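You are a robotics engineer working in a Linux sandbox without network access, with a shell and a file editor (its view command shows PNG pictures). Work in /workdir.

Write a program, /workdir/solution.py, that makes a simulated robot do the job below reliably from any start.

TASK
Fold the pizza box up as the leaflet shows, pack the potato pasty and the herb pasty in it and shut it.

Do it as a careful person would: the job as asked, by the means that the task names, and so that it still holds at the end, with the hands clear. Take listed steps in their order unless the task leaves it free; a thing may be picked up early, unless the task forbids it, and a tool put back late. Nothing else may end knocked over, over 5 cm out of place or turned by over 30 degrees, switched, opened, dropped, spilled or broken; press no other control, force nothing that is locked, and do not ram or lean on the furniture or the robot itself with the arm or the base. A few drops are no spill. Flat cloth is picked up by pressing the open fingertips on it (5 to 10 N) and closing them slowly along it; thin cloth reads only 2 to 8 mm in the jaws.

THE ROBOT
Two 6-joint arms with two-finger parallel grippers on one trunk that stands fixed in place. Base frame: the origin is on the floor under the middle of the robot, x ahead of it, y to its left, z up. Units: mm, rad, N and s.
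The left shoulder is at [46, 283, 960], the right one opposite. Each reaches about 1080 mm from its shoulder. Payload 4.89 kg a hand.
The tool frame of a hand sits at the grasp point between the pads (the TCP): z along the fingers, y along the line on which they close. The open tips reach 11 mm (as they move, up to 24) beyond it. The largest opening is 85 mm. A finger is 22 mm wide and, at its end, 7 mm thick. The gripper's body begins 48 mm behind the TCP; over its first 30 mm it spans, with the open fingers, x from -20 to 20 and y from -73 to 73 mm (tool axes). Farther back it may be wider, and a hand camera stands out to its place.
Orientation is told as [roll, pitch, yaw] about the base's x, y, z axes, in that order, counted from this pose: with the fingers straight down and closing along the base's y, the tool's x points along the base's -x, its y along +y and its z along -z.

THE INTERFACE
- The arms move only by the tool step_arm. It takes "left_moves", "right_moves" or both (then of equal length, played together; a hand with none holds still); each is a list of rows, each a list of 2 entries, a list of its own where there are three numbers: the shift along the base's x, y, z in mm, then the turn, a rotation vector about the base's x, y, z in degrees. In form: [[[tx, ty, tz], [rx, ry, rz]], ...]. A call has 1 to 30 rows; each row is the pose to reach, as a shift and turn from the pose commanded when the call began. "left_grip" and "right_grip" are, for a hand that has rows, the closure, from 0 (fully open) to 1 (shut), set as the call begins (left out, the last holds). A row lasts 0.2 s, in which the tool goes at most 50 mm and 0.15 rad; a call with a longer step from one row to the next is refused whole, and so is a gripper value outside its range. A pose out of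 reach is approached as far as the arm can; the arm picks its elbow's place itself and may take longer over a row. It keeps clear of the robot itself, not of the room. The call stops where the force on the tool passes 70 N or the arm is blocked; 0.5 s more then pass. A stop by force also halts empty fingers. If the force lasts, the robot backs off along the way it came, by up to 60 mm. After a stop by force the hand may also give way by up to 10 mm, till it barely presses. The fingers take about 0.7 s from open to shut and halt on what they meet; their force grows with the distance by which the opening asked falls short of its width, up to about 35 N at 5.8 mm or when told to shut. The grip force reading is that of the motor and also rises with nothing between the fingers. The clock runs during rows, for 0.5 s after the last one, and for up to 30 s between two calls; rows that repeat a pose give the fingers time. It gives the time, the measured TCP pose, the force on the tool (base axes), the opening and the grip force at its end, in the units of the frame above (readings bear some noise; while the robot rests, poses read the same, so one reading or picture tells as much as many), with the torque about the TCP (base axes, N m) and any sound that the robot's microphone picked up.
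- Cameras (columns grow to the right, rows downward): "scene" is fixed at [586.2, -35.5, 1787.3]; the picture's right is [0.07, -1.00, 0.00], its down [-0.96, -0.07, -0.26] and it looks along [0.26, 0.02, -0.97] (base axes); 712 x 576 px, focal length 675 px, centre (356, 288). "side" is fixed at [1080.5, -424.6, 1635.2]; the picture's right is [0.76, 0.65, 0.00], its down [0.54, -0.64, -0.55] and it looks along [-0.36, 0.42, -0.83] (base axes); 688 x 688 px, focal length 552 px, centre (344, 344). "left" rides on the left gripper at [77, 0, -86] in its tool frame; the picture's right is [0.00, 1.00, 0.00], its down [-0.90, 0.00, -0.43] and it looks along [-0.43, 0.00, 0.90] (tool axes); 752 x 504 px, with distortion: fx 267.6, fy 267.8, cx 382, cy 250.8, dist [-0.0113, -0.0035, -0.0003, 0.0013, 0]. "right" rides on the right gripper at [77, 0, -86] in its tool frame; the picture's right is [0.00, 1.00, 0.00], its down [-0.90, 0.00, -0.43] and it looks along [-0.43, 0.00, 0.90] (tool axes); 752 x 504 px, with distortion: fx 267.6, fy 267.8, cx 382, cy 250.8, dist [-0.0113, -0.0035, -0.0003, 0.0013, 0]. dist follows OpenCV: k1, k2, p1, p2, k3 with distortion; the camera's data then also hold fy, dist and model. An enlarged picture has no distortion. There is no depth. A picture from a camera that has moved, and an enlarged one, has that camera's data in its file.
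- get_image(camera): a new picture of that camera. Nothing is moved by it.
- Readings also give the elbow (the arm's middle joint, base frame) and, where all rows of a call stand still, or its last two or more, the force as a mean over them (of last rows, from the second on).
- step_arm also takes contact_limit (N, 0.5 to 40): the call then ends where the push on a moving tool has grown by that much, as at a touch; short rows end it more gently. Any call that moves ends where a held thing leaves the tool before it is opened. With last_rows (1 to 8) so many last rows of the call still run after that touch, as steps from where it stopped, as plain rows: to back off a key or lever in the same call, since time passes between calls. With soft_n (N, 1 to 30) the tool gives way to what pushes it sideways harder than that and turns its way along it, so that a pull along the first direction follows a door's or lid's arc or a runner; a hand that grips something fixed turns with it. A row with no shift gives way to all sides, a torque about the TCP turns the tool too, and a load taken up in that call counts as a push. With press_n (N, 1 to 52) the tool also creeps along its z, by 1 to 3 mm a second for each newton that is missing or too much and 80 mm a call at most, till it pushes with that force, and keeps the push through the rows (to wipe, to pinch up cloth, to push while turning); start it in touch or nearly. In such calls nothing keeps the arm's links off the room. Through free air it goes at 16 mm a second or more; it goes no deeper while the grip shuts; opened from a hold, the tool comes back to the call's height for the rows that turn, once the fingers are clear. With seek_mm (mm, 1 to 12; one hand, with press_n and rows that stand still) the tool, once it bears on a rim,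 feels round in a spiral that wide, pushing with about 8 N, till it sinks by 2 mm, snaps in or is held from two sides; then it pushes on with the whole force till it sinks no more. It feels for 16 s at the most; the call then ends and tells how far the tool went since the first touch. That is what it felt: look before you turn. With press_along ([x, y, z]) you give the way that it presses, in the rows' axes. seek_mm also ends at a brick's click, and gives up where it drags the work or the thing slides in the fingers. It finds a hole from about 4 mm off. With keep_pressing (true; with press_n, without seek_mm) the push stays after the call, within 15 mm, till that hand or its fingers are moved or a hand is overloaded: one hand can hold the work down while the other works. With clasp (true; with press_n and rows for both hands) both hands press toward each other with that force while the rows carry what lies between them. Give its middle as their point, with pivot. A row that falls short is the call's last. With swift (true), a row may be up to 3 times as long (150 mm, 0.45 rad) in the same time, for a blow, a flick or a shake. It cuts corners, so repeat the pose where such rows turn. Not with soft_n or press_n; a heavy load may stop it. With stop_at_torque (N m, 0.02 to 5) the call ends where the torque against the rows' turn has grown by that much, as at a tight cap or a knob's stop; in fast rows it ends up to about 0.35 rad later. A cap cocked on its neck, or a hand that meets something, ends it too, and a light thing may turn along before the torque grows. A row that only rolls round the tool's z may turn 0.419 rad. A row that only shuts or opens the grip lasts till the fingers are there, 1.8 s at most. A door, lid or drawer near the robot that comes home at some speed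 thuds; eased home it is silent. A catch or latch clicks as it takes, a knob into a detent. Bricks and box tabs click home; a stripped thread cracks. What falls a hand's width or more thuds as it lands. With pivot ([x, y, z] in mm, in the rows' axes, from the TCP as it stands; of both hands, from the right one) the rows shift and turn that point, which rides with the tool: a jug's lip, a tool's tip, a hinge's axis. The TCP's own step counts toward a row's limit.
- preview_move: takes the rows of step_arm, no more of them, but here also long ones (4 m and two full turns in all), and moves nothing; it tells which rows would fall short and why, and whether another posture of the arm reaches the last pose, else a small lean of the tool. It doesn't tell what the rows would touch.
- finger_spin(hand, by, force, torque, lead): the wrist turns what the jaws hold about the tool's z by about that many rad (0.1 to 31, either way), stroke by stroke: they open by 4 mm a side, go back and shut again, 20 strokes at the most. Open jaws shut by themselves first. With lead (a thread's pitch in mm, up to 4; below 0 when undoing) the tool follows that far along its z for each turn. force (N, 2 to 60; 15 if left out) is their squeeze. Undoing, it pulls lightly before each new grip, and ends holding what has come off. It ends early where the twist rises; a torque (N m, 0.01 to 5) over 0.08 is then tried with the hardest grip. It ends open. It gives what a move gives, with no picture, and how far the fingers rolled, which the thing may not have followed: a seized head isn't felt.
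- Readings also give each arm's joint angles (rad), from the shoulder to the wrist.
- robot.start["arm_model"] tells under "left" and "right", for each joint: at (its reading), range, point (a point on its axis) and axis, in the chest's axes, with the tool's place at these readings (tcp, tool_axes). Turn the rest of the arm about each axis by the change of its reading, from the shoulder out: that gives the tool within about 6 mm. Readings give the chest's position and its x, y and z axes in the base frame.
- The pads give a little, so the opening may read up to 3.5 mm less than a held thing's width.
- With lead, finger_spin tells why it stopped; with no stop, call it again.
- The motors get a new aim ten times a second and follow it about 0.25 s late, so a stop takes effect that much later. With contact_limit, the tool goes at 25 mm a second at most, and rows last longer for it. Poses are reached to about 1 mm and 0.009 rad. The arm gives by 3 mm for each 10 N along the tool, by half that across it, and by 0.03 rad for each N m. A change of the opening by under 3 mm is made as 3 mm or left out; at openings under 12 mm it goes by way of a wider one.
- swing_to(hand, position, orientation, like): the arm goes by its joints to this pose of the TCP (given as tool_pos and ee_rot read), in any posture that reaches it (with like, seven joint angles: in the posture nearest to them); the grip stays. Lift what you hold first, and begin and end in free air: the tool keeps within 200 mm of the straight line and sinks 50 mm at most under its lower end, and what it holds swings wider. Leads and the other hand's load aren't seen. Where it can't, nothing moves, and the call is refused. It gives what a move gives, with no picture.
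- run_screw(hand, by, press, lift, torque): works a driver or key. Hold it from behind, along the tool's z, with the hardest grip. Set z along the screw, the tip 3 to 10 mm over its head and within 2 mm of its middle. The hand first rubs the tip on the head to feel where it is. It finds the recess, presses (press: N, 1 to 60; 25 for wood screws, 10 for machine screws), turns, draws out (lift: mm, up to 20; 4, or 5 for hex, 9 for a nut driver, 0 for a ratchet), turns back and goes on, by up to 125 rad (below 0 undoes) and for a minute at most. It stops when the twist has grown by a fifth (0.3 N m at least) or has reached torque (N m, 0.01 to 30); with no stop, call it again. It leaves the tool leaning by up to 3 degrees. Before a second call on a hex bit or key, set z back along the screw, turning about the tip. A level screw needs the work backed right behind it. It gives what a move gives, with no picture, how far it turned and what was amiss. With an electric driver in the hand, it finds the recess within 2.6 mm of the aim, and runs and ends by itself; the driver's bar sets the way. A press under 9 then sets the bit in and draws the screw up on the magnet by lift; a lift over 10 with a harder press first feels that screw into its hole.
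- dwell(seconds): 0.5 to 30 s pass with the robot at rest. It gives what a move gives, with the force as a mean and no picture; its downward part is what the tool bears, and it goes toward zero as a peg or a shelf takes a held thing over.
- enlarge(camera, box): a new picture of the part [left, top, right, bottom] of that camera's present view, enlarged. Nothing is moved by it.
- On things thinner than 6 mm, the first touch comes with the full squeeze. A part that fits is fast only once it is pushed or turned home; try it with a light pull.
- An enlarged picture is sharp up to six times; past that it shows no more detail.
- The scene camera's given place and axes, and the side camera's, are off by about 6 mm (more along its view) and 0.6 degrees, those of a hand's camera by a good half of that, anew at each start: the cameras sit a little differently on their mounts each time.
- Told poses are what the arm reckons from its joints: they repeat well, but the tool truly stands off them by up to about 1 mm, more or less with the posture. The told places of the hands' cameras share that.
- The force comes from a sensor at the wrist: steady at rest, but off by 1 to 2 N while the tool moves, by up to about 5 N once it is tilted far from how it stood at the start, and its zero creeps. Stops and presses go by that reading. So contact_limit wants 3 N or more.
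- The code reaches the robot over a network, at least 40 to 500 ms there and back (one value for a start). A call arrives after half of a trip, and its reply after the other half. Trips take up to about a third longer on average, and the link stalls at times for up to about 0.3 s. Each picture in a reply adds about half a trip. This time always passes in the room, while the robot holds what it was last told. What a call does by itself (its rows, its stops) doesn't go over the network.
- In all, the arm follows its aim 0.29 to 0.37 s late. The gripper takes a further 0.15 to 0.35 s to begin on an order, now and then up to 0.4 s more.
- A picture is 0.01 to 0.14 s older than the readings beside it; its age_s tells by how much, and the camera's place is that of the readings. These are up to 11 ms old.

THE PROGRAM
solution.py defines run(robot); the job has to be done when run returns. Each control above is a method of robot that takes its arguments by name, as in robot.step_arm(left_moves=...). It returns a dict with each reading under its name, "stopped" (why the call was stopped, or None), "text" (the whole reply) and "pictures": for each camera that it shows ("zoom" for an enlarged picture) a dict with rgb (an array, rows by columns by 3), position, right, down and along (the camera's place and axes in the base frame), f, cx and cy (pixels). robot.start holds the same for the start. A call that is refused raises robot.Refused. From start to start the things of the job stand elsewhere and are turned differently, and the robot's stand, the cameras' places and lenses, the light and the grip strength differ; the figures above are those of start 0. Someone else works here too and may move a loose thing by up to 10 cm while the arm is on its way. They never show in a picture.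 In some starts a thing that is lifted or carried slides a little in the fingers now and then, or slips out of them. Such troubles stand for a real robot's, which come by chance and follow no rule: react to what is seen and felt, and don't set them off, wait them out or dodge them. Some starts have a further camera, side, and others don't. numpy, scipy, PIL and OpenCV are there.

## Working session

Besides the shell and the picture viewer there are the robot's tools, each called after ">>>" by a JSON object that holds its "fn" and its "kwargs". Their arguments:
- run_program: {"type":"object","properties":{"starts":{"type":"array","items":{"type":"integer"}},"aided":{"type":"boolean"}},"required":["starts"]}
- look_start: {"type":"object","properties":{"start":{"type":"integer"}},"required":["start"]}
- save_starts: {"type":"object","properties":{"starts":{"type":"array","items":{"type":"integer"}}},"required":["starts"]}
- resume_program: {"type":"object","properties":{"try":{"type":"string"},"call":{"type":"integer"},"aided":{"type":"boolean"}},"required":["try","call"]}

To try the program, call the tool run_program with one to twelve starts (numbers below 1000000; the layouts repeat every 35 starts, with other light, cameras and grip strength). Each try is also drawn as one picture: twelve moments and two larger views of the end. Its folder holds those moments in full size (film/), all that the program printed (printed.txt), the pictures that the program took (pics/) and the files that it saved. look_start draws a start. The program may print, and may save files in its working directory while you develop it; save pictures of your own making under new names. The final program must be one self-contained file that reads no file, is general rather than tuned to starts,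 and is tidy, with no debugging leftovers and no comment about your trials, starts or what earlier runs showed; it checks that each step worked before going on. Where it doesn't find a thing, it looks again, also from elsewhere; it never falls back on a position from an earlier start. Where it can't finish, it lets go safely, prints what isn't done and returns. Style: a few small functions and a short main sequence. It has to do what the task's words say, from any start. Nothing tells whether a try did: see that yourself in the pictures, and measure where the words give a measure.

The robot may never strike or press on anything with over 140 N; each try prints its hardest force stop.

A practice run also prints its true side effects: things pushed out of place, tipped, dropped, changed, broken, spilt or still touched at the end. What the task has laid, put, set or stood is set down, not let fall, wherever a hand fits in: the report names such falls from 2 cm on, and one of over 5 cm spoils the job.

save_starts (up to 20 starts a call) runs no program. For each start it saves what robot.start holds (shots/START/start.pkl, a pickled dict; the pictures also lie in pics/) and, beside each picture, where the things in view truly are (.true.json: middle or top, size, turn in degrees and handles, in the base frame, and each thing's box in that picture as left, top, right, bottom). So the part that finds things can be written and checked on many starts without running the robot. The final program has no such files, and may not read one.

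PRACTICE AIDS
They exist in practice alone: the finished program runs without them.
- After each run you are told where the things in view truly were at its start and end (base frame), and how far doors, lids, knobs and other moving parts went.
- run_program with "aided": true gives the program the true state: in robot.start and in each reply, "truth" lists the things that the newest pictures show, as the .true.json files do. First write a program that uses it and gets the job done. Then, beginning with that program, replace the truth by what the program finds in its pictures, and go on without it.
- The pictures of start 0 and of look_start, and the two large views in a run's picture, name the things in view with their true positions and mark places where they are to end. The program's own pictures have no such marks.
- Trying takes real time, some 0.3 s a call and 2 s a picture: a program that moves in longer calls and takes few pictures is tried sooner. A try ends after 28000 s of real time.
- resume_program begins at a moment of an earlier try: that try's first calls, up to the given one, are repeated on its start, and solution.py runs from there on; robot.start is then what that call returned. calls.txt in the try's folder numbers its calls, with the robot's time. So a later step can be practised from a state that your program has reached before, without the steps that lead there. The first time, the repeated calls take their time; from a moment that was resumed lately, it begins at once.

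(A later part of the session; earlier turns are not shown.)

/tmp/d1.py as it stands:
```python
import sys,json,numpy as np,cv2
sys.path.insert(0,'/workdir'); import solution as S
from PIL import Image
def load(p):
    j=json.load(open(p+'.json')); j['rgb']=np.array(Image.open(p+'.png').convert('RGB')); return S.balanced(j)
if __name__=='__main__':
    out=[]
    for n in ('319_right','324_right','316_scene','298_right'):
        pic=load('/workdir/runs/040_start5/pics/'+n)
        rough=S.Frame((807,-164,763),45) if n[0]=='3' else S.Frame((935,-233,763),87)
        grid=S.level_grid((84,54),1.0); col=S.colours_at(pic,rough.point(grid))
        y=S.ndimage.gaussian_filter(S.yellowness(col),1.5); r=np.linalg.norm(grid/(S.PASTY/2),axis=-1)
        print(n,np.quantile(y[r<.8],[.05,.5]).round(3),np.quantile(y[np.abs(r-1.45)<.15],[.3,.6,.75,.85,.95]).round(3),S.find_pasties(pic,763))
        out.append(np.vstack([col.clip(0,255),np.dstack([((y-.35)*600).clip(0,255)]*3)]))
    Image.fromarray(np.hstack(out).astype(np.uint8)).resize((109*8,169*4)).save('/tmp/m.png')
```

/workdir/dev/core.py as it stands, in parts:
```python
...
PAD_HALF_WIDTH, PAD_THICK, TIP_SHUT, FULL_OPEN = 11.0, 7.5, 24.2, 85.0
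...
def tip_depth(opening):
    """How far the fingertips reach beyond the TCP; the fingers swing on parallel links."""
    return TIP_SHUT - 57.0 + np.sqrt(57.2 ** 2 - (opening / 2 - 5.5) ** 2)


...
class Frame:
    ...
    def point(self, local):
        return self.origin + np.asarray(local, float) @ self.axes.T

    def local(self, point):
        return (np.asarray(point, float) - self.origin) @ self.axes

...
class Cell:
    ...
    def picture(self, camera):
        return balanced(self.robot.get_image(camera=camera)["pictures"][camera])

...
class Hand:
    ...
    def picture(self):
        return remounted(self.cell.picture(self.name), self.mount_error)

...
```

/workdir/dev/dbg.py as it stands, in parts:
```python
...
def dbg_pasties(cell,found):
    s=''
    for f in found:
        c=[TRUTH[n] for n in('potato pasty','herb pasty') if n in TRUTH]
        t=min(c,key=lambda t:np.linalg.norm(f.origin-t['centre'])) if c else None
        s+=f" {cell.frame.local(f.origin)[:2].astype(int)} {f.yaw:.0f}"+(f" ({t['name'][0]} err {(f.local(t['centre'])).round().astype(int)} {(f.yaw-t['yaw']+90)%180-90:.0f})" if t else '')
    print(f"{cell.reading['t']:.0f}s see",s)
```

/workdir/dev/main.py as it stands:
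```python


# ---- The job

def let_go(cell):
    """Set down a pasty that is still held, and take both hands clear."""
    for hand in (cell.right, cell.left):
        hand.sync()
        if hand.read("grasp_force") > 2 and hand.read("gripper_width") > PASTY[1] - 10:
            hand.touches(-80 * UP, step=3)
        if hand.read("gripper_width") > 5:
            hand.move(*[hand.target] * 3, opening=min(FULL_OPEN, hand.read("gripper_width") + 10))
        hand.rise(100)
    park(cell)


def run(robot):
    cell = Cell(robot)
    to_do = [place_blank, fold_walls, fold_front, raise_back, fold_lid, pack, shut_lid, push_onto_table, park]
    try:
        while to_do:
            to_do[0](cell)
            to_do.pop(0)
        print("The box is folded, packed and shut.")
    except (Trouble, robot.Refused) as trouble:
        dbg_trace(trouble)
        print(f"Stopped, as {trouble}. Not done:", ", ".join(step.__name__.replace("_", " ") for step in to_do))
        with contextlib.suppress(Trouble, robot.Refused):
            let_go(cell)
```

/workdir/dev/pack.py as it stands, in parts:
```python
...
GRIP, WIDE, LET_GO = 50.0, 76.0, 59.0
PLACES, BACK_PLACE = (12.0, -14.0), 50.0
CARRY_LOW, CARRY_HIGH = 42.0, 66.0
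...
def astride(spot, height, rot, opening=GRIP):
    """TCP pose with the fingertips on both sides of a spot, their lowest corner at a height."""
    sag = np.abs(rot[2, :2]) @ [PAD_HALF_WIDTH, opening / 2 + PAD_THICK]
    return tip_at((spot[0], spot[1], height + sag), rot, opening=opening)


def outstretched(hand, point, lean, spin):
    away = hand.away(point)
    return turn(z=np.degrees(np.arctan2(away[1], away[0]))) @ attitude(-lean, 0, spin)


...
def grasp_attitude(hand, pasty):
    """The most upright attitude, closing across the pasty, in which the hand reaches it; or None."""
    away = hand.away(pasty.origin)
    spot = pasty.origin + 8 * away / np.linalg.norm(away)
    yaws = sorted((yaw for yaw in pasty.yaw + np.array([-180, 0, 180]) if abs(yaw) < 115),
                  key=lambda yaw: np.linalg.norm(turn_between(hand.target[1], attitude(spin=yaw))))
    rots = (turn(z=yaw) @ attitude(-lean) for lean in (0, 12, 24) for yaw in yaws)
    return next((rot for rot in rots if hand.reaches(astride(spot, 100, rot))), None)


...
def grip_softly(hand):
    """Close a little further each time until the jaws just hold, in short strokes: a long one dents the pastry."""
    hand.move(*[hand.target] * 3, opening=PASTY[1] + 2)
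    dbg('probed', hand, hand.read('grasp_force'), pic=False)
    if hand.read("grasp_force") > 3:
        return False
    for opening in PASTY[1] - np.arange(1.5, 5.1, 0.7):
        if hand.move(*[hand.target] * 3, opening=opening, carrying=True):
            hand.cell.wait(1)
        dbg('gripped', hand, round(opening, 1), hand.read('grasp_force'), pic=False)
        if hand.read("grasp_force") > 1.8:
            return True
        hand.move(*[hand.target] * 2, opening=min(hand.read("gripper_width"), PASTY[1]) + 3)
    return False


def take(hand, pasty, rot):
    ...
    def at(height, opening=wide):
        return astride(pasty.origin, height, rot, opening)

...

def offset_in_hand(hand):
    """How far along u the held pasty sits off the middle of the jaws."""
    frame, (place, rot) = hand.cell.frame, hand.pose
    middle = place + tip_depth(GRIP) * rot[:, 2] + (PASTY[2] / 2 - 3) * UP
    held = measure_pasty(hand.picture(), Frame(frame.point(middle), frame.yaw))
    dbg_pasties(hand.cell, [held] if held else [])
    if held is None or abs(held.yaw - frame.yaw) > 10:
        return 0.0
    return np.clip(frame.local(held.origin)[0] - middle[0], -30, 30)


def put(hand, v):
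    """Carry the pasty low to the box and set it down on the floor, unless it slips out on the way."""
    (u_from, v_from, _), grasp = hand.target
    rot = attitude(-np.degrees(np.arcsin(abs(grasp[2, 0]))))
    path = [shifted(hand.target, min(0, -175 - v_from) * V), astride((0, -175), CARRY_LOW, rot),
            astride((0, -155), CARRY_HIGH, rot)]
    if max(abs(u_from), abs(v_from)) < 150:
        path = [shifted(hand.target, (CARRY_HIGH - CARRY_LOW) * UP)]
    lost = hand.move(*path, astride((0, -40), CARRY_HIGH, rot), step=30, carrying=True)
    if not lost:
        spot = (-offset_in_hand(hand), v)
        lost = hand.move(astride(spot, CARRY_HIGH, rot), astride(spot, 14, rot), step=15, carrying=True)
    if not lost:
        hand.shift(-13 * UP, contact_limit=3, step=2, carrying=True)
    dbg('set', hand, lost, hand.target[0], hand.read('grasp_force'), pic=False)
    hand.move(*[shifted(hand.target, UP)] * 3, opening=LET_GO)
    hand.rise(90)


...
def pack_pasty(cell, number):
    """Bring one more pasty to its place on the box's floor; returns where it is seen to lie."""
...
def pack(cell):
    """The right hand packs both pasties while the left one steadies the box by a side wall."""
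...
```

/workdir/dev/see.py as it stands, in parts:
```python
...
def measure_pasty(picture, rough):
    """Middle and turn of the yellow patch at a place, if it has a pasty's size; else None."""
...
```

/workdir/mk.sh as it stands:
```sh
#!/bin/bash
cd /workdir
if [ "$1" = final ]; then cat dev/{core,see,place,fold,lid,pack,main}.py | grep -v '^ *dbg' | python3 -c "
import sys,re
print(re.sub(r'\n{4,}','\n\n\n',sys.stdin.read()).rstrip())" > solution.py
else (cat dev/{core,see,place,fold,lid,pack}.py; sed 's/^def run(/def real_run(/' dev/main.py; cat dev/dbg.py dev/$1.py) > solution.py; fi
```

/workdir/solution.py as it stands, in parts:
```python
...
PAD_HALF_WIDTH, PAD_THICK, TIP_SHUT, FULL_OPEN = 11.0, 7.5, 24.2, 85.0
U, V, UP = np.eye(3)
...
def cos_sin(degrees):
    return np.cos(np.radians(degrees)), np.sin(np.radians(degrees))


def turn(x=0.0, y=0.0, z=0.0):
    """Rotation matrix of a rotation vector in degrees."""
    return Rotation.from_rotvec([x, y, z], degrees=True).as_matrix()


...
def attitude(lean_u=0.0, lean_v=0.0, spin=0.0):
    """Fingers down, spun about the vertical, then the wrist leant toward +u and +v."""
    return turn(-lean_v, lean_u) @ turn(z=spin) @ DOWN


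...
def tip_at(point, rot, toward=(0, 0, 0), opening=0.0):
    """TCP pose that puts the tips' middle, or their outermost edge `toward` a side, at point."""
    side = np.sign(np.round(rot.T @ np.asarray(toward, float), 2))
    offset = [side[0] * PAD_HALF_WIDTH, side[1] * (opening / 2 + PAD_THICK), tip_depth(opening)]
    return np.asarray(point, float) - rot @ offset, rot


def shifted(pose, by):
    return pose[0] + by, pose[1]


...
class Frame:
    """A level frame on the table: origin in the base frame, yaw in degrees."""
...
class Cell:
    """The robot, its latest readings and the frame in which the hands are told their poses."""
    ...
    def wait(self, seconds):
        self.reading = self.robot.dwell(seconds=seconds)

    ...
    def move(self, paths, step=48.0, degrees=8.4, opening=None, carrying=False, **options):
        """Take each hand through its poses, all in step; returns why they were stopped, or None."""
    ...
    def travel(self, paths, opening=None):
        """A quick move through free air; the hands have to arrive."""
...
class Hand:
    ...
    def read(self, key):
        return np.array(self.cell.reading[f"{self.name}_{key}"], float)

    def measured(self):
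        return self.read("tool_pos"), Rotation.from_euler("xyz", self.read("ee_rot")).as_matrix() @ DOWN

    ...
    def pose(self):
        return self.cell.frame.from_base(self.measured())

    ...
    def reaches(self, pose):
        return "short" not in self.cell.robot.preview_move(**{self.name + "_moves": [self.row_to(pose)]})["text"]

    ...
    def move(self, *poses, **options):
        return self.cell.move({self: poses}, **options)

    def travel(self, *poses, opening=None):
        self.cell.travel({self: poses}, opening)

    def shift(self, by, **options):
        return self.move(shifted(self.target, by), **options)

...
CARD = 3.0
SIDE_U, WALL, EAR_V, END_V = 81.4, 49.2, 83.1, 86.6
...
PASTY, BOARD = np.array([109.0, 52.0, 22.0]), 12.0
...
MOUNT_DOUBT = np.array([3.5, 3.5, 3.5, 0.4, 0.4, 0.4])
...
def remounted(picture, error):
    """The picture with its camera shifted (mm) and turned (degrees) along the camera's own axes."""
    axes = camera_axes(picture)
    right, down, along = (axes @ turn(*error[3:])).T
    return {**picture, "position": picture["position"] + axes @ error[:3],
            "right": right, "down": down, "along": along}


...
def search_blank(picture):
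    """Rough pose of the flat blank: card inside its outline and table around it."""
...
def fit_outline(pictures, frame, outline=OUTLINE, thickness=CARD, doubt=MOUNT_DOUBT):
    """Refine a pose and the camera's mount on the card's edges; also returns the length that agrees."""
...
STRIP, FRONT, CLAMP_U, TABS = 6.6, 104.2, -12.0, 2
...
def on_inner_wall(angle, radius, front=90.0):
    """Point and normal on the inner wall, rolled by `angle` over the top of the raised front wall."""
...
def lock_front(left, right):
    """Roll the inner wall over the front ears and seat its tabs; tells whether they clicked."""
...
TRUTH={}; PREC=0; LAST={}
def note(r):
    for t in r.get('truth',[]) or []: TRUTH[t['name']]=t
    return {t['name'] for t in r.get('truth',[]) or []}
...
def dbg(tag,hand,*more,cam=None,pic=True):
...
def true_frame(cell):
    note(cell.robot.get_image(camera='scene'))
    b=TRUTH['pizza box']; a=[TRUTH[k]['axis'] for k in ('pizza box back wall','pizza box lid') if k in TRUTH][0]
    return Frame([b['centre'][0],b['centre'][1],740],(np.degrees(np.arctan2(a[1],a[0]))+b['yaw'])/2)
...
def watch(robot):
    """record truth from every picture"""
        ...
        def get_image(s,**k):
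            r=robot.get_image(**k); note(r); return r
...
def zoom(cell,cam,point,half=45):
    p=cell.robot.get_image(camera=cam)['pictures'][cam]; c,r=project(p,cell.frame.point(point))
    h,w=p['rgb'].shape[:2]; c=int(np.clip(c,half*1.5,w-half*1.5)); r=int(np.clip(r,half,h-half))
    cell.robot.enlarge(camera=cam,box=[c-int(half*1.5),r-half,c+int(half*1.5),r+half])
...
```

```bash
cd /workdir; python3 - <<'E'
p='dev/pack.py'; s=open(p).read()
s=s.replace('''def outstretched(''','''def grasp_spot(pasty, rot):
    """Where to aim the fingertips: leaning pads touch short of it."""
    return pasty.origin + 27 * rot[:, 2]


def outstretched(''')
s=s.replace('''    spot = pasty.origin + 8 * away / np.linalg.norm(away)
''','''    spare = 5 * away / np.linalg.norm(away)
''')
s=s.replace('''for lean in (0, 12, 24) for yaw in yaws)
    return next((rot for rot in rots if hand.reaches(astride(spot, 100, rot))), None)''','''for lean in (0, 12, 24, 33) for yaw in yaws)
    return next((rot for rot in rots if hand.reaches(astride(grasp_spot(pasty, rot) + spare, 100, rot))), None)''')
s=s.replace('''        return astride(pasty.origin, height, rot, opening)''','''        return astride(grasp_spot(pasty, rot), height, rot, opening)''')
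s=s.replace('''        if hand.read("grasp_force") > 1.8:
            return True
''','''        gives = hand.read("gripper_width") < PASTY[1] - 1
        if hand.read("grasp_force") > (SOFT_HOLD if gives else FIRM_HOLD):
            return True
''')
s=s.replace('''PLACES, BACK_PLACE''','''SOFT_HOLD, FIRM_HOLD = 1.8, 4.0
PLACES, BACK_PLACE''')
s=s.replace('''"""Close a little further each time until the jaws just hold, in short strokes: a long one dents the pastry."""''','''"""Close a little further each time, in short strokes as a long one dents; a pasty that gives is held lightly."""''')
open(p,'w').write(s)
E
cat > dev/t12.py <<'E'
def main(robot):
    robot=watch(robot); cell=Cell(robot); hand=cell.right
    note(robot.get_image(camera='scene')); b=TRUTH['pizza box']
    cell.frame=Frame((*b['centre'][:2],740),b['yaw'])
    hand.travel(shifted(hand.target,60*UP))
    pack_pasty(cell,1); dbg('done',hand)
E
./mk.sh t12; python3 -m py_compile solution.py
```

```text
(no output)
```

>>> {"fn": "resume_program", "kwargs": {"try": "046_start45", "call": 223, "aided": true}}

```text
start 45: the program ran to its end; ended at 546 s after 54 calls; force stops 0; side effects: pastybox right side is still touched; picture: runs/049_start45/film.png
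truly, at the start (base frame, mm): pizza box middle [793.0, 204.0, 741.0], turned 4.0 degrees; potato pasty middle [997.0, -175.0, 763.0], turned -118.0 degrees; pizza box inside top [793.0, 206.0, 743.0], turned 4.0 degrees; herb pasty middle [1081.0, -229.0, 763.0], turned -127.0 degrees; pizza box left back ear middle [680.0, 308.0, 741.0], turned to 0.0 degrees (shut 90.0, open 0.0); pizza box left side middle [687.0, 197.0, 741.0], turned to 0.0 degrees (shut 90.0, open 0.0); pizza box left lid wing middle [682.0, 418.0, 741.0], turned to 0.0 degrees (shut 90.0, open 0.0); pizza box back wall middle [786.0, 315.0, 741.0], turned to -0.0 degrees (shut 90.0, open 0.0); pizza box lid middle [778.0, 421.0, 741.0], turned to 0.0 degrees (shut 90.0, open 0.0); pizza box left front ear middle [695.0, 85.0, 741.0], turned to -0.0 degrees (shut 90.0, open 0.0); pizza box lid flap middle [772.0, 522.0, 741.0], turned to 0.0 degrees (shut 90.0, open 0.0); pizza box front wall middle [801.0, 93.0, 741.0], turned to -0.0 degrees (shut 90.0, open 0.0); pizza box right back ear middle [891.0, 322.0, 741.0], turned to 0.0 degrees (shut 90.0, open 0.0); pizza box right lid wing middle [874.0, 431.0, 741.0], turned to 0.0 degrees (shut 90.0, open 0.0); pizza box right side middle [899.0, 212.0, 741.0], turned to 0.0 degrees (shut 90.0, open 0.0); pizza box wall top middle [803.0, 65.0, 741.0], turned to -0.0 degrees (shut 90.0, open 0.0)
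truly, at the end (base frame, mm): pizza box middle [679.0, 100.0, 742.0], turned 0.0 degrees; potato pasty middle [681.0, 154.0, 754.0], turned 177.0 degrees; pizza box inside top [679.0, 102.0, 743.0], turned 0.0 degrees; herb pasty middle [666.0, 86.0, 754.0], turned 180.0 degrees; pizza box right back ear middle [732.0, 183.0, 765.0], turned to 92.4 degrees (shut 90.0, open 0.0); pizza box right side middle [760.0, 101.0, 766.0], turned to 91.2 degrees (shut 90.0, open 0.0); pizza box back wall middle [678.0, 208.0, 754.0], turned to 31.7 degrees (shut 90.0, open 0.0); pizza box right lid wing middle [765.0, 293.0, 825.0], turned to 57.3 degrees (shut 90.0, open 0.0); pizza box wall top middle [679.0, 17.0, 790.0], turned to 93.3 degrees (shut 90.0, open 0.0); pizza box inner wall middle [679.0, 21.0, 766.0], turned to 85.9 degrees (shut 90.0, open 0.0); pizza box lid middle [678.0, 299.0, 810.0], turned to -0.4 degrees (shut 90.0, open 0.0); pizza box left back ear middle [625.0, 182.0, 765.0], turned to 93.2 degrees (shut 90.0, open 0.0); pizza box front wall middle [679.0, 14.0, 766.0], turned to 89.4 degrees (shut 90.0, open 0.0); pizza box right front ear middle [731.0, 17.0, 765.0], turned to 89.6 degrees (shut 90.0, open 0.0); pizza box left side middle [598.0, 100.0, 766.0], turned to 91.3 degrees (shut 90.0, open 0.0); pizza box left front ear middle [627.0, 17.0, 765.0], turned to 89.6 degrees (shut 90.0, open 0.0)
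truly, parts that move: pizza box left back ear turns from 90 (shut) to 0 (open) degrees: 0 at the start, -2.9 to 159.8 on the way, 93.2 at the end; pizza box left side turns from 90 (shut) to 0 (open) degrees: 0 at the start, 0 to 135.9 on the way, 91.3 at the end; pizza box left lid wing turns from 90 (shut) to 0 (open) degrees: 0 at the start, 0 to 96.7 on the way, 55.3 at the end; pizza box back wall turns from 90 (shut) to 0 (open) degrees: -0 at the start, -0.1 to 90 on the way, 31.7 at the end; pizza box lid turns from 90 (shut) to 0 (open) degrees: 0 at the start, -1 to 4.5 on the way, -0.4 at the end; pizza box left front ear turns from 90 (shut) to 0 (open) degrees: -0 at the start, -2.9 to 158.6 on the way, 89.6 at the end; pizza box lid flap turns from 90 (shut) to 0 (open) degrees: 0 at the start, 0 to 167.6 on the way, 98.3 at the end; pizza box front wall turns from 90 (shut) to 0 (open) degrees: -0 at the start, -0 to 90.8 on the way, 89.4 at the end
484s see  [ 3 47] -3 (p err [-1  7 -9] -0) [ 406 -337] 53 (h err [4 9 0] -0)
489s see  [ 398 -329] 53 (h err [ 2 -2  0] 0)
493s see  [ 397 -329] 53 (h err [ 3 -2  0] 0)
500s drawn: e=[-0.4 -0.1 -0.8] F=[-2.9  0.9 -1.1] w=0.0 box [-1  0  2] 0 Ls=91 Rs=91 Rfe=90 Lbe=93 Rbe=92 F=89 T=93 I=86 B=32 Rw=57
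510s see  [ 366 -270] 17 (h err [-2  2  0] 2)
513s see  [ 364 -271] 15 (h err [0 3 0] -0)
519s felt: e=[0.2 0.5 0. ] F=[-2.3  1.1 -0.7] w=76.4  12.4
522s probed: e=[ 0.   0.2 -0.9] F=[-2.6  1.2 -0.8] w=54.3  0.1
523s gripped: e=[-0.3  0.2 -0.4] F=[-2.8  1.2 -0.8] w=50.9  50.5 1.2
526s gripped: e=[0.  0.5 0.4] F=[-2.9  1.3 -0.8] w=50.5  49.8 1.5
529s gripped: e=[0.3 0.6 0.7] F=[-2.8  0.9 -0.9] w=49.8  49.1 4.4
535s see 
540s set: e=[0. 0. 0.] F=[-2.6  1.4 -1.7] w=49.8  None [-11.2 -13.8  29. ] 4.3
544s see  [-11 -16] -0 (h err [-2  2  0] -0) [ 2 53] -3 (p err [-2  1  0] 0)
544s done: e=[-0.1  0.3 -0.1] F=[0.  0.5 0.1] w=85.1 box [-1  0  2] 0 Lfe=90
```

```bash
cd /workdir && python3 - <<'E'
p='dev/pack.py'; s=open(p).read()
old=s[s.index('def offset_in_hand('):s.index('def put(')]
new='''def offset_in_hand(hand):
    """How far along u the held pasty sits off the middle of the jaws."""
    frame, (place, rot) = hand.cell.frame, hand.pose
    middle = place + tip_depth(GRIP) * rot[:, 2] + (PASTY[2] / 2 - 3 - PAD_HALF_WIDTH * abs(rot[2, 0])) * UP
    held = measure_pasty(hand.picture(), Frame(frame.point(middle), frame.yaw))
    dbg_pasties(hand.cell, [held] if held else [])
    if held is None or abs(held.yaw - frame.yaw) > 10:
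        return -16 * rot[0, 2]
    return np.clip(frame.local(held.origin)[0] - middle[0], -30, 30)


'''
open(p,'w').write(s.replace(old,new))
E
for s in 78 71; do awk '{printf "%s:%s:%s ", $1, int($2), substr($4,1,1)}' runs/046_start$s/calls.txt | cut -d' ' -f20-190 | tr ' ' '\n' | awk -F: '{printf "%s%s", ($3=="s"?".":" "$1$3"@"$2" "),""}'; echo; echo; done
```

```text
.. 22g@50 ......... 32d@77 . 34d@82 ........... 46d@113 . 48d@118 .. 51d@129 . 53d@134 .. 56d@146 . 58d@151 ......... 68d@177 . 70d@181 .. 73d@194 . 75d@199 .... 80d@209 . 82d@214 ........... 94d@246 ..................................... 132d@328 ..................................... 170d@410 ....................

.. 22g@42 ......... 32d@66 . 34d@71 ........... 46d@96 . 48d@100 .. 51d@110 . 53d@115 .. 56d@128 . 58d@133 ......... 68d@157 . 70d@161 .. 73d@172 . 75d@176 .... 80d@185 . 82d@190 ............ 95d@216 ............................... 127d@275 . 129d@279 ....... 137g@294 .... 142d@309 . 144d@313 ........... 156d@340 . 158d@344 ........... 170d@372 . 172d@376 ........ 181g@391  182p@392 . 184g@393  185p@394 . 187g@395  188g@395 ..
```

```bash
cd /workdir && cat > dev/t12.py <<'E'
def main(robot):
    robot=watch(robot); cell=Cell(robot)
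    p=cell.left.measured()
    from_pin=cell.left.measured()[0]+TIP_SHUT*p[1][:,2]
    cell.frame=true_frame(cell); print(cell.frame.origin,cell.frame.yaw,cell.frame.local(from_pin), Rotation.from_matrix(p[1]@attitude(0,30,0).T).as_rotvec(degrees=True), TRUTH['pizza box'])
    global PREC; PREC=1
    print(lock_front(cell.left,cell.right))
E
./mk.sh t12; python3 -m py_compile solution.py
```

```text
(no output)
```

>>> {"fn": "resume_program", "kwargs": {"try": "046_start78", "call": 82, "aided": true}}

```text
start 78: the program ran to its end; ended at 293 s after 45 calls; force stops 0; side effects: none; picture: runs/050_start78/film.png
truly, at the start (base frame, mm): pizza box middle [769.0, -17.0, 741.0], turned -29.0 degrees; potato pasty middle [994.0, -292.0, 763.0], turned 71.0 degrees; pizza box inside top [770.0, -15.0, 743.0], turned -29.0 degrees; herb pasty middle [902.0, -251.0, 763.0], turned 62.0 degrees; pizza box left back ear middle [731.0, 132.0, 741.0], turned to 0.0 degrees (shut 90.0, open 0.0); pizza box inner wall middle [688.0, -162.0, 741.0], turned to 0.0 degrees (shut 90.0, open 0.0); pizza box left side middle [676.0, 35.0, 741.0], turned to 0.0 degrees (shut 90.0, open 0.0); pizza box wall top middle [701.0, -138.0, 741.0], turned to -0.0 degrees (shut 90.0, open 0.0); pizza box left lid wing middle [793.0, 223.0, 741.0], turned to 0.0 degrees (shut 90.0, open 0.0); pizza box right front ear middle [807.0, -166.0, 741.0], turned to -0.0 degrees (shut 90.0, open 0.0); pizza box front wall middle [715.0, -114.0, 741.0], turned to -0.0 degrees (shut 90.0, open 0.0); pizza box left front ear middle [622.0, -63.0, 741.0], turned to -0.0 degrees (shut 90.0, open 0.0); pizza box back wall middle [823.0, 81.0, 741.0], turned to -0.0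 degrees (shut 90.0, open 0.0); cooling board middle [948.0, -272.0, 746.0], turned 66.0 degrees; pizza box lid middle [875.0, 173.0, 741.0], turned to 0.0 degrees (shut 90.0, open 0.0)
truly, at the end (base frame, mm): pizza box middle [682.0, 171.0, 742.0], turned -1.0 degrees; potato pasty middle [994.0, -292.0, 763.0], turned 71.0 degrees; pizza box inside top [682.0, 173.0, 743.0], turned -1.0 degrees; herb pasty middle [902.0, -251.0, 763.0], turned 62.0 degrees; pizza box right front ear middle [731.0, 86.0, 765.0], turned to 89.6 degrees (shut 90.0, open 0.0); pizza box wall top middle [680.0, 87.0, 790.0], turned to 95.0 degrees (shut 90.0, open 0.0); pizza box inner wall middle [680.0, 91.0, 766.0], turned to 85.5 degrees (shut 90.0, open 0.0); pizza box front wall middle [680.0, 84.0, 766.0], turned to 89.5 degrees (shut 90.0, open 0.0); pizza box left front ear middle [628.0, 89.0, 765.0], turned to 89.6 degrees (shut 90.0, open 0.0); pizza box right side middle [763.0, 169.0, 766.0], turned to 91.5 degrees (shut 90.0, open 0.0); pizza box left side middle [601.0, 173.0, 766.0], turned to 91.2 degrees (shut 90.0, open 0.0); pizza box right back ear middle [737.0, 252.0, 765.0], turned to 92.1 degrees (shut 90.0, open 0.0); pizza box left back ear middle [630.0, 255.0, 765.0], turned to 91.2 degrees (shut 90.0, open 0.0); pizza box back wall middle [684.0, 282.0, 742.0], turned to -0.0 degrees (shut 90.0, open 0.0); pizza box right lid wing middle [783.0, 389.0, 742.0], turned to 0.2 degrees (shut 90.0, open 0.0); pizza box lid middle [687.0, 388.0, 741.0], turned to 0.0 degrees (shut 90.0, open 0.0)
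truly, parts that move: pizza box left back ear turns from 90 (shut) to 0 (open) degrees: 0 at the start, -4.8 to 159 on the way, 91.2 at the end; pizza box inner wall turns from 90 (shut) to 0 (open) degrees: 0 at the start, 0 to 112.5 on the way, 85.5 at the end; pizza box left side turns from 90 (shut) to 0 (open) degrees: 0 at the start, 0 to 136.8 on the way, 91.2 at the end; pizza box wall top turns from 90 (shut) to 0 (open) degrees: -0 at the start, -0 to 95 on the way, 95 at the end; pizza box left lid wing turns from 90 (shut) to 0 (open) degrees: 0 at the start, 0 to 0.1 on the way, 0.1 at the end; pizza box right front ear turns from 90 (shut) to 0 (open) degrees: -0 at the start, -2.8 to 158.6 on the way, 89.6 at the end; pizza box front wall turns from 90 (shut) to 0 (open) degrees: -0 at the start, -0 to 91.7 on the way, 89.5 at the end; pizza box left front ear turns from 90 (shut) to 0 (open) degrees: -0 at the start, -4.8 to 158.4 on the way, 89.6 at the end
[682. 171. 740.] -1.8591790008277287 [ 1.1 17.1  3.3] [-1.1 -0.3 -1.9] {'name': 'pizza box', 'centre': [682.0, 171.0, 741.0], 'size': [163.0, 173.0, 3.0], 'yaw': -2.0, 'tilt': 0, 'foot_top_z': [740.0, 743.0]}
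222s on ears: e=[0.2 0.4 0.2] F=[-0.8 -0.   0.7] w=84.8 box [0 1 1] -2 Ls=75.3 Rs=75.6 Lfe=92.5 Rfe=92.8 Lbe=93.0 Rbe=93.2 F=47.7 T=1.4 I=1.4
225s ears down: e=[0.1 0.3 1. ] F=[0.1 0.5 3.8] w=58.0 box [0 1 1] -2 Ls=89.4 Rs=90.2
227s ears pressed: e=[ 1.4  0.5 -2.4] F=[-0.   0.1 10. ] w=60.8 box [0 1 1] -2 Ls=92.0 Rs=92.0
235s front up: e=[-0.6 -0.7 -0.1] F=[ 0.5 -0.9 -0.1] w=0.0 box [0 1 2] -2 F=87.3 T=3.8 I=3.2
239s push: e=[-1.1 -0.5  0.4] F=[ 0.2 -1.6  3.8] w=0.0 box [0 1 1] -2 F=90.6 T=23.3 I=13.3
242s push: e=[-0.8  0.9  1.5] F=[0.6 0.7 4.6] w=0.0 box [0 1 1] -2 T=58.3
246s push: e=[-0.7  1.9  2.5] F=[0.6 4.2 6.2] w=0.0 box [0 1 1] -2 T=79.0 I=68.1
254s pushed: e=[-0.9 -0.2 -0.8] F=[ 0.6  0.2 -0.4] w=0.0 box [0 1 1] -2 F=51.5 T=46.0 I=38.2
261s lead: e=[-0.8 -1.2  0.1] F=[ 0.2 -0.6  2.9] w=48.8 box [-1  1  1] -2 F=81.5 T=59.7 I=46.4 [ 0.9 -0.5  7.9]
273s shut: e=[-1.1  0.   2.2] F=[-0.7  0.4  5. ] w=9.2 box [-1  0  1] -1 Lfe=89.7 Rfe=89.7 Lbe=91.3 F=90.1 T=67.5 I=112.5 25.5
  275s EXTRA None stopped in row 1 (left hand): the held thing left the tool; the commanded pose is now the measured one
  284s EXTRA click, click None
287s eased: e=[0.6 0.1 1. ] F=[0.6 0.3 0.3] w=15.5 box [-1  0  2] -1 T=95.0 I=85.5 [-12.9   1.   51.8] 2
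292s front done: e=[-0.6  0.5  0.2] F=[0.2 0.  0.4] w=50.5 box [0 0 2] -1
True
```

```bash
cd /workdir && cat > /tmp/d5.py <<'E'
import sys,glob; sys.path.insert(0,'/workdir'); sys.path.insert(0,'/tmp')
from d1 import load
from solution import *
np.set_printoptions(precision=2,suppress=True,linewidth=200)
for run in sys.argv[1:]:
    fs=[f[:-4] for f in sorted(glob.glob(f'/workdir/runs/{run}/pics/0[0-9]?_left.png'))][1:]
    P=[load(f) for f in fs[:3]]
    b,err,l=fit_outline(P,search_blank(P[-1]))
    p=remounted(load(fs[-1]),err); b,_,l2=fit_outline([p],search_blank(p),doubt=MOUNT_DOUBT/20)
    print(run,len(fs),b.origin,round(b.yaw,2),err,l,l2)
E
python3 /tmp/d5.py 046_start78; sed -n 95,135p runs/046_start78/calls.txt | awk '{printf "%s:%s ",$1,$2}'; echo; sed -n 95,127p runs/046_start71/calls.txt | awk '{printf "%s:%s ",$1,$2}'; echo; for d in runs/04[06]_start*; do echo -n "${d#runs/}: "; awk '$4=="dwell"{n++; if(n>=15&&n<=20) printf "%s ",$1}' $d/calls.txt; echo; done | awk '{printf "%s %s-%s-%s-%s | ", $1,$3-$2,$4-$3,$5-$4,$6-$5}'
```

```text
046_start78 5 [682.1  172.14 740.  ] -1.69 [ 1.25  0.06  3.99 -0.4   0.03 -0.01] 923.3333333333334 795.0
95:249.7 96:251.6 97:253.2 98:256.2 99:258.1 100:260.0 101:261.2 102:263.1 103:264.9 104:266.8 105:268.4 106:269.6 107:271.9 108:273.3 109:275.5 110:277.7 111:280.8 112:283.0 113:285.5 114:287.5 115:289.4 116:291.6 117:293.4 118:295.4 119:296.9 120:298.3 121:300.8 122:302.4 123:304.2 124:305.9 125:308.1 126:311.0 127:312.5 128:315.1 129:317.9 130:320.7 131:323.5 132:328.9 133:331.8 134:333.6 135:335.2 
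95:216.9 96:219.4 97:220.9 98:222.2 99:225.8 100:227.3 101:228.8 102:230.3 103:231.7 104:232.6 105:234.3 106:235.6 107:237.1 108:239.0 109:240.1 110:241.8 111:243.7 112:247.3 113:249.0 114:250.1 115:251.2 116:253.2 117:255.8 118:257.9 119:259.9 120:261.7 121:263.6 122:265.4 123:267.5 124:268.6 125:269.7 126:273.6 127:275.3 
040_start11: 33-2-13-2 | 040_start13: 2-13-32-2 | 040_start14: 2-12-32-2 | 040_start19: 33-2-13-2 | 040_start35: 33-2-13-2 | 040_start37: 33-2-13-2 | 040_start38: 32-2-13-2 | 040_start47: 32-2-13-2 | 040_start5: 2-3-2-3 | 040_start6: 32-2-13-2 | 046_start12: 2-13-32-2 | 046_start15: 34-2-13-2 | 046_start38: 32-2-13-2 | 046_start44: 2-5-2-13 | 046_start45: 2-12-32-2 | 046_start49: 2-5-2-13 | 046_start5: 32-2-13-2 | 046_start51: 33-2-13-2 | 046_start53: 32-2-13-2 | 046_start71: 32-2-13-2 | 046_start72: 32-2-13-2 | 046_start78: 38-38-32-2 | 
```

```bash
cd /workdir && cat > dev/t12.py <<'E'
def main(robot):
    robot=watch(robot); cell=Cell(robot)
    cell.frame=Frame((682.1,172.14,740),-1.69)
    global PREC; PREC=1
    left,right=cell.left,cell.right
    print(robot.start['text'][:300])
    dbg('now',right,left.force,'L',left.pose[0]+TIP_SHUT*left.pose[1][:,2],'R',right.pose[0]+TIP_SHUT*right.pose[1][:,2])
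    dbg('now',left); dbg('now',left,cam='side')
    zoom(cell,'side',(20,-84,40),50); zoom(cell,'right',(0,-84,30),130)
E
./mk.sh t12; python3 -m py_compile solution.py
```

```text
(no output)
```

>>> {"fn": "resume_program", "kwargs": {"try": "046_start78", "call": 112, "aided": true}}

```text
start 78: the program ran to its end; ended at 287 s after 7 calls; force stops 0; side effects: pastybox front is still touched; pastybox roll is still touched; pastybox inner is still touched; picture: runs/051_start78/film.png
truly, at the start (base frame, mm): pizza box middle [769.0, -17.0, 741.0], turned -29.0 degrees; potato pasty middle [994.0, -292.0, 763.0], turned 71.0 degrees; pizza box inside top [770.0, -15.0, 743.0], turned -29.0 degrees; herb pasty middle [902.0, -251.0, 763.0], turned 62.0 degrees; pizza box left back ear middle [731.0, 132.0, 741.0], turned to 0.0 degrees (shut 90.0, open 0.0); pizza box inner wall middle [688.0, -162.0, 741.0], turned to 0.0 degrees (shut 90.0, open 0.0); pizza box left side middle [676.0, 35.0, 741.0], turned to 0.0 degrees (shut 90.0, open 0.0); pizza box wall top middle [701.0, -138.0, 741.0], turned to -0.0 degrees (shut 90.0, open 0.0); pizza box left lid wing middle [793.0, 223.0, 741.0], turned to 0.0 degrees (shut 90.0, open 0.0); pizza box right front ear middle [807.0, -166.0, 741.0], turned to -0.0 degrees (shut 90.0, open 0.0); pizza box front wall middle [715.0, -114.0, 741.0], turned to -0.0 degrees (shut 90.0, open 0.0); pizza box left front ear middle [622.0, -63.0, 741.0], turned to -0.0 degrees (shut 90.0, open 0.0); pizza box back wall middle [823.0, 81.0, 741.0], turned to -0.0 degrees (shut 90.0, open 0.0); cooling board middle [948.0, -272.0, 746.0], turned 66.0 degrees; pizza box lid middle [875.0, 173.0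, 741.0], turned to 0.0 degrees (shut 90.0, open 0.0)
truly, at the end (base frame, mm): pizza box middle [681.0, 169.0, 742.0], turned -1.0 degrees; potato pasty middle [994.0, -292.0, 763.0], turned 71.0 degrees; pizza box inside top [681.0, 170.0, 743.0], turned -1.0 degrees; herb pasty middle [902.0, -251.0, 763.0], turned 62.0 degrees; pizza box wall top middle [680.0, 84.0, 790.0], turned to 96.6 degrees (shut 90.0, open 0.0); pizza box inner wall middle [680.0, 97.0, 767.0], turned to 62.8 degrees (shut 90.0, open 0.0); pizza box front wall middle [680.0, 81.0, 766.0], turned to 88.7 degrees (shut 90.0, open 0.0); pizza box left front ear middle [628.0, 86.0, 765.0], turned to 89.6 degrees (shut 90.0, open 0.0); pizza box right side middle [762.0, 168.0, 766.0], turned to 91.2 degrees (shut 90.0, open 0.0); pizza box left side middle [600.0, 170.0, 766.0], turned to 91.0 degrees (shut 90.0, open 0.0); pizza box right back ear middle [735.0, 250.0, 765.0], turned to 91.5 degrees (shut 90.0, open 0.0); pizza box left back ear middle [628.0, 252.0, 765.0], turned to 90.6 degrees (shut 90.0, open 0.0); pizza box back wall middle [682.0, 280.0, 742.0], turned to -0.0 degrees (shut 90.0, open 0.0); pizza box lid middle [684.0, 386.0, 742.0], turned to 0.0 degrees (shut 90.0, open 0.0); pizza box right lid wing middle [780.0, 388.0, 742.0], turned to 0.2 degrees (shut 90.0, open 0.0); pizza box left lid wing middle [588.0, 390.0, 742.0], turned to 0.1 degrees (shut 90.0, open 0.0)
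truly, parts that move: pizza box left back ear turns from 90 (shut) to 0 (open) degrees: 0 at the start, 0 to 95.1 on the way, 90.6 at the end; pizza box inner wall turns from 90 (shut) to 0 (open) degrees: 0 at the start, 0 to 67 on the way, 62.8 at the end; pizza box left side turns from 90 (shut) to 0 (open) degrees: 0 at the start, 0 to 92 on the way, 91 at the end; pizza box wall top turns from 90 (shut) to 0 (open) degrees: -0 at the start, -0 to 97.8 on the way, 96.6 at the end; pizza box left lid wing turns from 90 (shut) to 0 (open) degrees: 0 at the start, 0 to 0.1 on the way, 0.1 at the end; pizza box right front ear turns from 90 (shut) to 0 (open) degrees: -0 at the start, -0 to 92.9 on the way, 89.6 at the end; pizza box front wall turns from 90 (shut) to 0 (open) degrees: -0 at the start, -0 to 90.6 on the way, 88.7 at the end; pizza box left front ear turns from 90 (shut) to 0 (open) degrees: -0 at the start, -0 to 92.5 on the way, 89.6 at the end
t: 283.0
left_tool_pos: [743.2, 94.8, 812.6]
left_ee_rot: [-0.297, -0.363, -1.55]
left_wrist_force: [-11.9, 2.7, 51.2]
left_mean force: [-12.05, 2.83, 51.04]
left_still pressing with: 52
left_wrist_torque: [-0.48, 0.54, 0.0]
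left_gripper_width: 0.0
left_grasp_force: 15.8
left_joint angles: [0.14, 0.
283s now: e=[0. 0. 0.] F=[1.  1.7 2.9] w=19.5 box [-1 -3  2] -1 Ls=91.1 Rs=91.2 Lfe=89.6 Rfe=89.6 Lbe=90.6 Rbe=91.5 F=88.7 T=95.8 I=63.9 [-12.1   2.5  51. ] L [ 56.7 -84.1  51. ] R [-11.9 -82.9  23.6]
283s now: e=[0. 0. 0.] F=[-12.1   2.5  51. ] w=0.0 box [-1 -3  2] -1
283s now: e=[0. 0. 0.] F=[-12.1   2.5  51. ] w=0.0 box [-1 -3  2] -1
```

```bash
cd /workdir; cat > dev/t12.py <<'E'
def main(robot):
    robot=watch(robot); cell=Cell(robot)
    cell.frame=Frame((682.1,172.14,740),-1.69)
    global PREC; PREC=1
    left,right=cell.left,cell.right
    print(robot.start['text'][:60],robot.start.get('heard'))
    dbg('now',right,left.force,right.read('grasp_force'),'L',left.pose[0]+TIP_SHUT*left.pose[1][:,2],'R',right.pose[0]+TIP_SHUT*right.pose[1][:,2])
    cell.wait(2); dbg('wait',right,left.force,cell.reading.get('heard'))
    for k in range(3):
        right.shift(-3*UP,step=1); dbg('down',right,left.force)
        if cell.clicks>=2: return
    for o in (12.5,0,14,0):
        right.move(*[right.target] * 4, opening=o); dbg('ease',right,left.force)
        if cell.clicks>=2: return
E
./mk.sh t12; python3 -m py_compile solution.py
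```

```text
(no output)
```

>>> {"fn": "resume_program", "kwargs": {"try": "046_start78", "call": 111, "aided": true}}

```text
start 78: the program ran to its end; ended at 303 s after 17 calls; force stops 0; side effects: pastybox front is still touched; pastybox roll is still touched; pastybox inner is still touched; picture: runs/052_start78/film.png
truly, at the start (base frame, mm): pizza box middle [769.0, -17.0, 741.0], turned -29.0 degrees; potato pasty middle [994.0, -292.0, 763.0], turned 71.0 degrees; pizza box inside top [770.0, -15.0, 743.0], turned -29.0 degrees; herb pasty middle [902.0, -251.0, 763.0], turned 62.0 degrees; pizza box left back ear middle [731.0, 132.0, 741.0], turned to 0.0 degrees (shut 90.0, open 0.0); pizza box inner wall middle [688.0, -162.0, 741.0], turned to 0.0 degrees (shut 90.0, open 0.0); pizza box left side middle [676.0, 35.0, 741.0], turned to 0.0 degrees (shut 90.0, open 0.0); pizza box wall top middle [701.0, -138.0, 741.0], turned to -0.0 degrees (shut 90.0, open 0.0); pizza box left lid wing middle [793.0, 223.0, 741.0], turned to 0.0 degrees (shut 90.0, open 0.0); pizza box right front ear middle [807.0, -166.0, 741.0], turned to -0.0 degrees (shut 90.0, open 0.0); pizza box front wall middle [715.0, -114.0, 741.0], turned to -0.0 degrees (shut 90.0, open 0.0); pizza box left front ear middle [622.0, -63.0, 741.0], turned to -0.0 degrees (shut 90.0, open 0.0); pizza box back wall middle [823.0, 81.0, 741.0], turned to -0.0 degrees (shut 90.0, open 0.0); cooling board middle [948.0, -272.0, 746.0], turned 66.0 degrees; pizza box lid middle [875.0, 173.0, 741.0], turned to 0.0 degrees (shut 90.0, open 0.0)
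truly, at the end (base frame, mm): pizza box middle [681.0, 168.0, 742.0], turned -1.0 degrees; potato pasty middle [994.0, -292.0, 763.0], turned 71.0 degrees; pizza box inside top [681.0, 170.0, 743.0], turned -1.0 degrees; herb pasty middle [902.0, -251.0, 763.0], turned 62.0 degrees; pizza box wall top middle [681.0, 84.0, 790.0], turned to 97.3 degrees (shut 90.0, open 0.0); pizza box inner wall middle [681.0, 97.0, 767.0], turned to 61.7 degrees (shut 90.0, open 0.0); pizza box front wall middle [681.0, 81.0, 766.0], turned to 88.7 degrees (shut 90.0, open 0.0); pizza box left front ear middle [629.0, 85.0, 765.0], turned to 89.6 degrees (shut 90.0, open 0.0); pizza box right front ear middle [732.0, 84.0, 765.0], turned to 89.6 degrees (shut 90.0, open 0.0); pizza box right side middle [762.0, 167.0, 766.0], turned to 91.2 degrees (shut 90.0, open 0.0); pizza box left side middle [600.0, 169.0, 766.0], turned to 91.1 degrees (shut 90.0, open 0.0); pizza box right back ear middle [736.0, 250.0, 765.0], turned to 91.5 degrees (shut 90.0, open 0.0); pizza box left back ear middle [629.0, 252.0, 765.0], turned to 90.6 degrees (shut 90.0, open 0.0); pizza box back wall middle [683.0, 280.0, 742.0], turned to -0.0 degrees (shut 90.0, open 0.0); pizza box lid middle [684.0, 386.0, 742.0], turned to 0.0 degrees (shut 90.0, open 0.0); pizza box right lid wing middle [780.0, 388.0, 742.0], turned to 0.2 degrees (shut 90.0, open 0.0)
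truly, parts that move: pizza box left back ear turns from 90 (shut) to 0 (open) degrees: 0 at the start, 0 to 95.1 on the way, 90.6 at the end; pizza box inner wall turns from 90 (shut) to 0 (open) degrees: 0 at the start, 0 to 67 on the way, 61.7 at the end; pizza box left side turns from 90 (shut) to 0 (open) degrees: 0 at the start, 0 to 92 on the way, 91.1 at the end; pizza box wall top turns from 90 (shut) to 0 (open) degrees: -0 at the start, -0 to 97.8 on the way, 97.3 at the end; pizza box left lid wing turns from 90 (shut) to 0 (open) degrees: 0 at the start, 0 to 0.1 on the way, 0.1 at the end; pizza box right front ear turns from 90 (shut) to 0 (open) degrees: -0 at the start, -0 to 92.9 on the way, 89.6 at the end; pizza box front wall turns from 90 (shut) to 0 (open) degrees: -0 at the start, -0 to 90.6 on the way, 88.7 at the end; pizza box left front ear turns from 90 (shut) to 0 (open) degrees: -0 at the start, -0 to 92.5 on the way, 89.6 at the end
t: 280.8
left_tool_pos: [743.1, 94.9, 812.7]
left_ee_rot: [- None
281s now: e=[0. 0. 0.] F=[1.1 1.  0.7] w=19.5 box [-1 -3  2] -1 Ls=91.1 Rs=91.2 Lfe=89.6 Rfe=89.6 Lbe=90.6 Rbe=91.5 F=88.7 T=95.2 I=64.7 [-12.9   2.6  51.5] 9.3 L [ 56.6 -84.   51.1] R [-12.  -82.8  23.6]
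284s wait: e=[ 0.3 -0.1  0. ] F=[-0.8  2.1  2.6] w=20.0 box [-1 -3  2] -1 T=96.9 I=62.2 [-11.8   2.3  50.7] None
287s down: e=[ 0.4 -0.1  3. ] F=[2.3 1.2 6.2] w=20.0 box [-1 -4  2] -1 [-11.2   2.1  50.3]
289s down: e=[ 0.4 -0.2  6. ] F=[ 0.9 -0.3 11.7] w=20.0 box [-1 -4  2] -1 [-10.5   2.3  49.9]
291s down: e=[ 0.5 -0.2  8.9] F=[-0.4 -1.6 17.4] w=20.0 box [-1 -4  1] -1 [-10.    2.1  49.4]
294s ease: e=[0.4 0.3 8.9] F=[-0.3 -1.2 17.3] w=20.5 box [-1 -4  1] -1 [-9.7  2.3 49.3]
296s ease: e=[0.5 0.3 8.9] F=[-0.1 -1.2 17.2] w=20.0 box [-1 -4  1] -1 [-9.4  2.3 49.3]
300s ease: e=[0.6 0.1 9. ] F=[1.5 1.5 0.5] w=20.0 box [-1 -4  2] -1 [-9.7  2.  50. ]
302s ease: e=[ 0.7 -0.1  9. ] F=[1.6 1.4 0.5] w=20.0 box [-1 -4  2] -1 [-9.3  1.9 49.9]
```

```bash
cd /workdir && cat > dev/t12.py <<'E'
def main(robot):
    robot=watch(robot); cell=Cell(robot)
    cell.frame=Frame((682.1,172.14,740),-1.69)
    global PREC; PREC=1
    left,right=cell.left,cell.right
    def show(tag): dbg(tag,right,left.force,right.read('grasp_force'),'R',right.pose[0]+tip_depth(float(right.read('gripper_width')))*right.pose[1][:,2])
    print(robot.start['stopped']); show('now')
    def lead(point, lean, gap):
        rot = turn(lean) @ attitude(-15)
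        return point + CLAMP_U * U - rot @ [0, gap / 2, tip_depth(gap) + 2], rot
    hand=right
    for angle, lean in ((115, 31), (132, 24), (148, 16), (160, 8), (170, 2)):
        point = on_inner_wall(angle, 30)[0]
        gap = (point[1] + END_V + CARD / 2) / cos_sin(lean)[0]
        hand.move(lead(point, lean, gap), step=15, opening=gap); show(f'{angle} {gap:.0f}')
    hand.move(*[tip_at((CLAMP_U, 3.3 - END_V, 19), attitude(-15))] * 3, opening=0); show('shut')
E
./mk.sh t12; python3 -m py_compile solution.py
```

```text
(no output)
```

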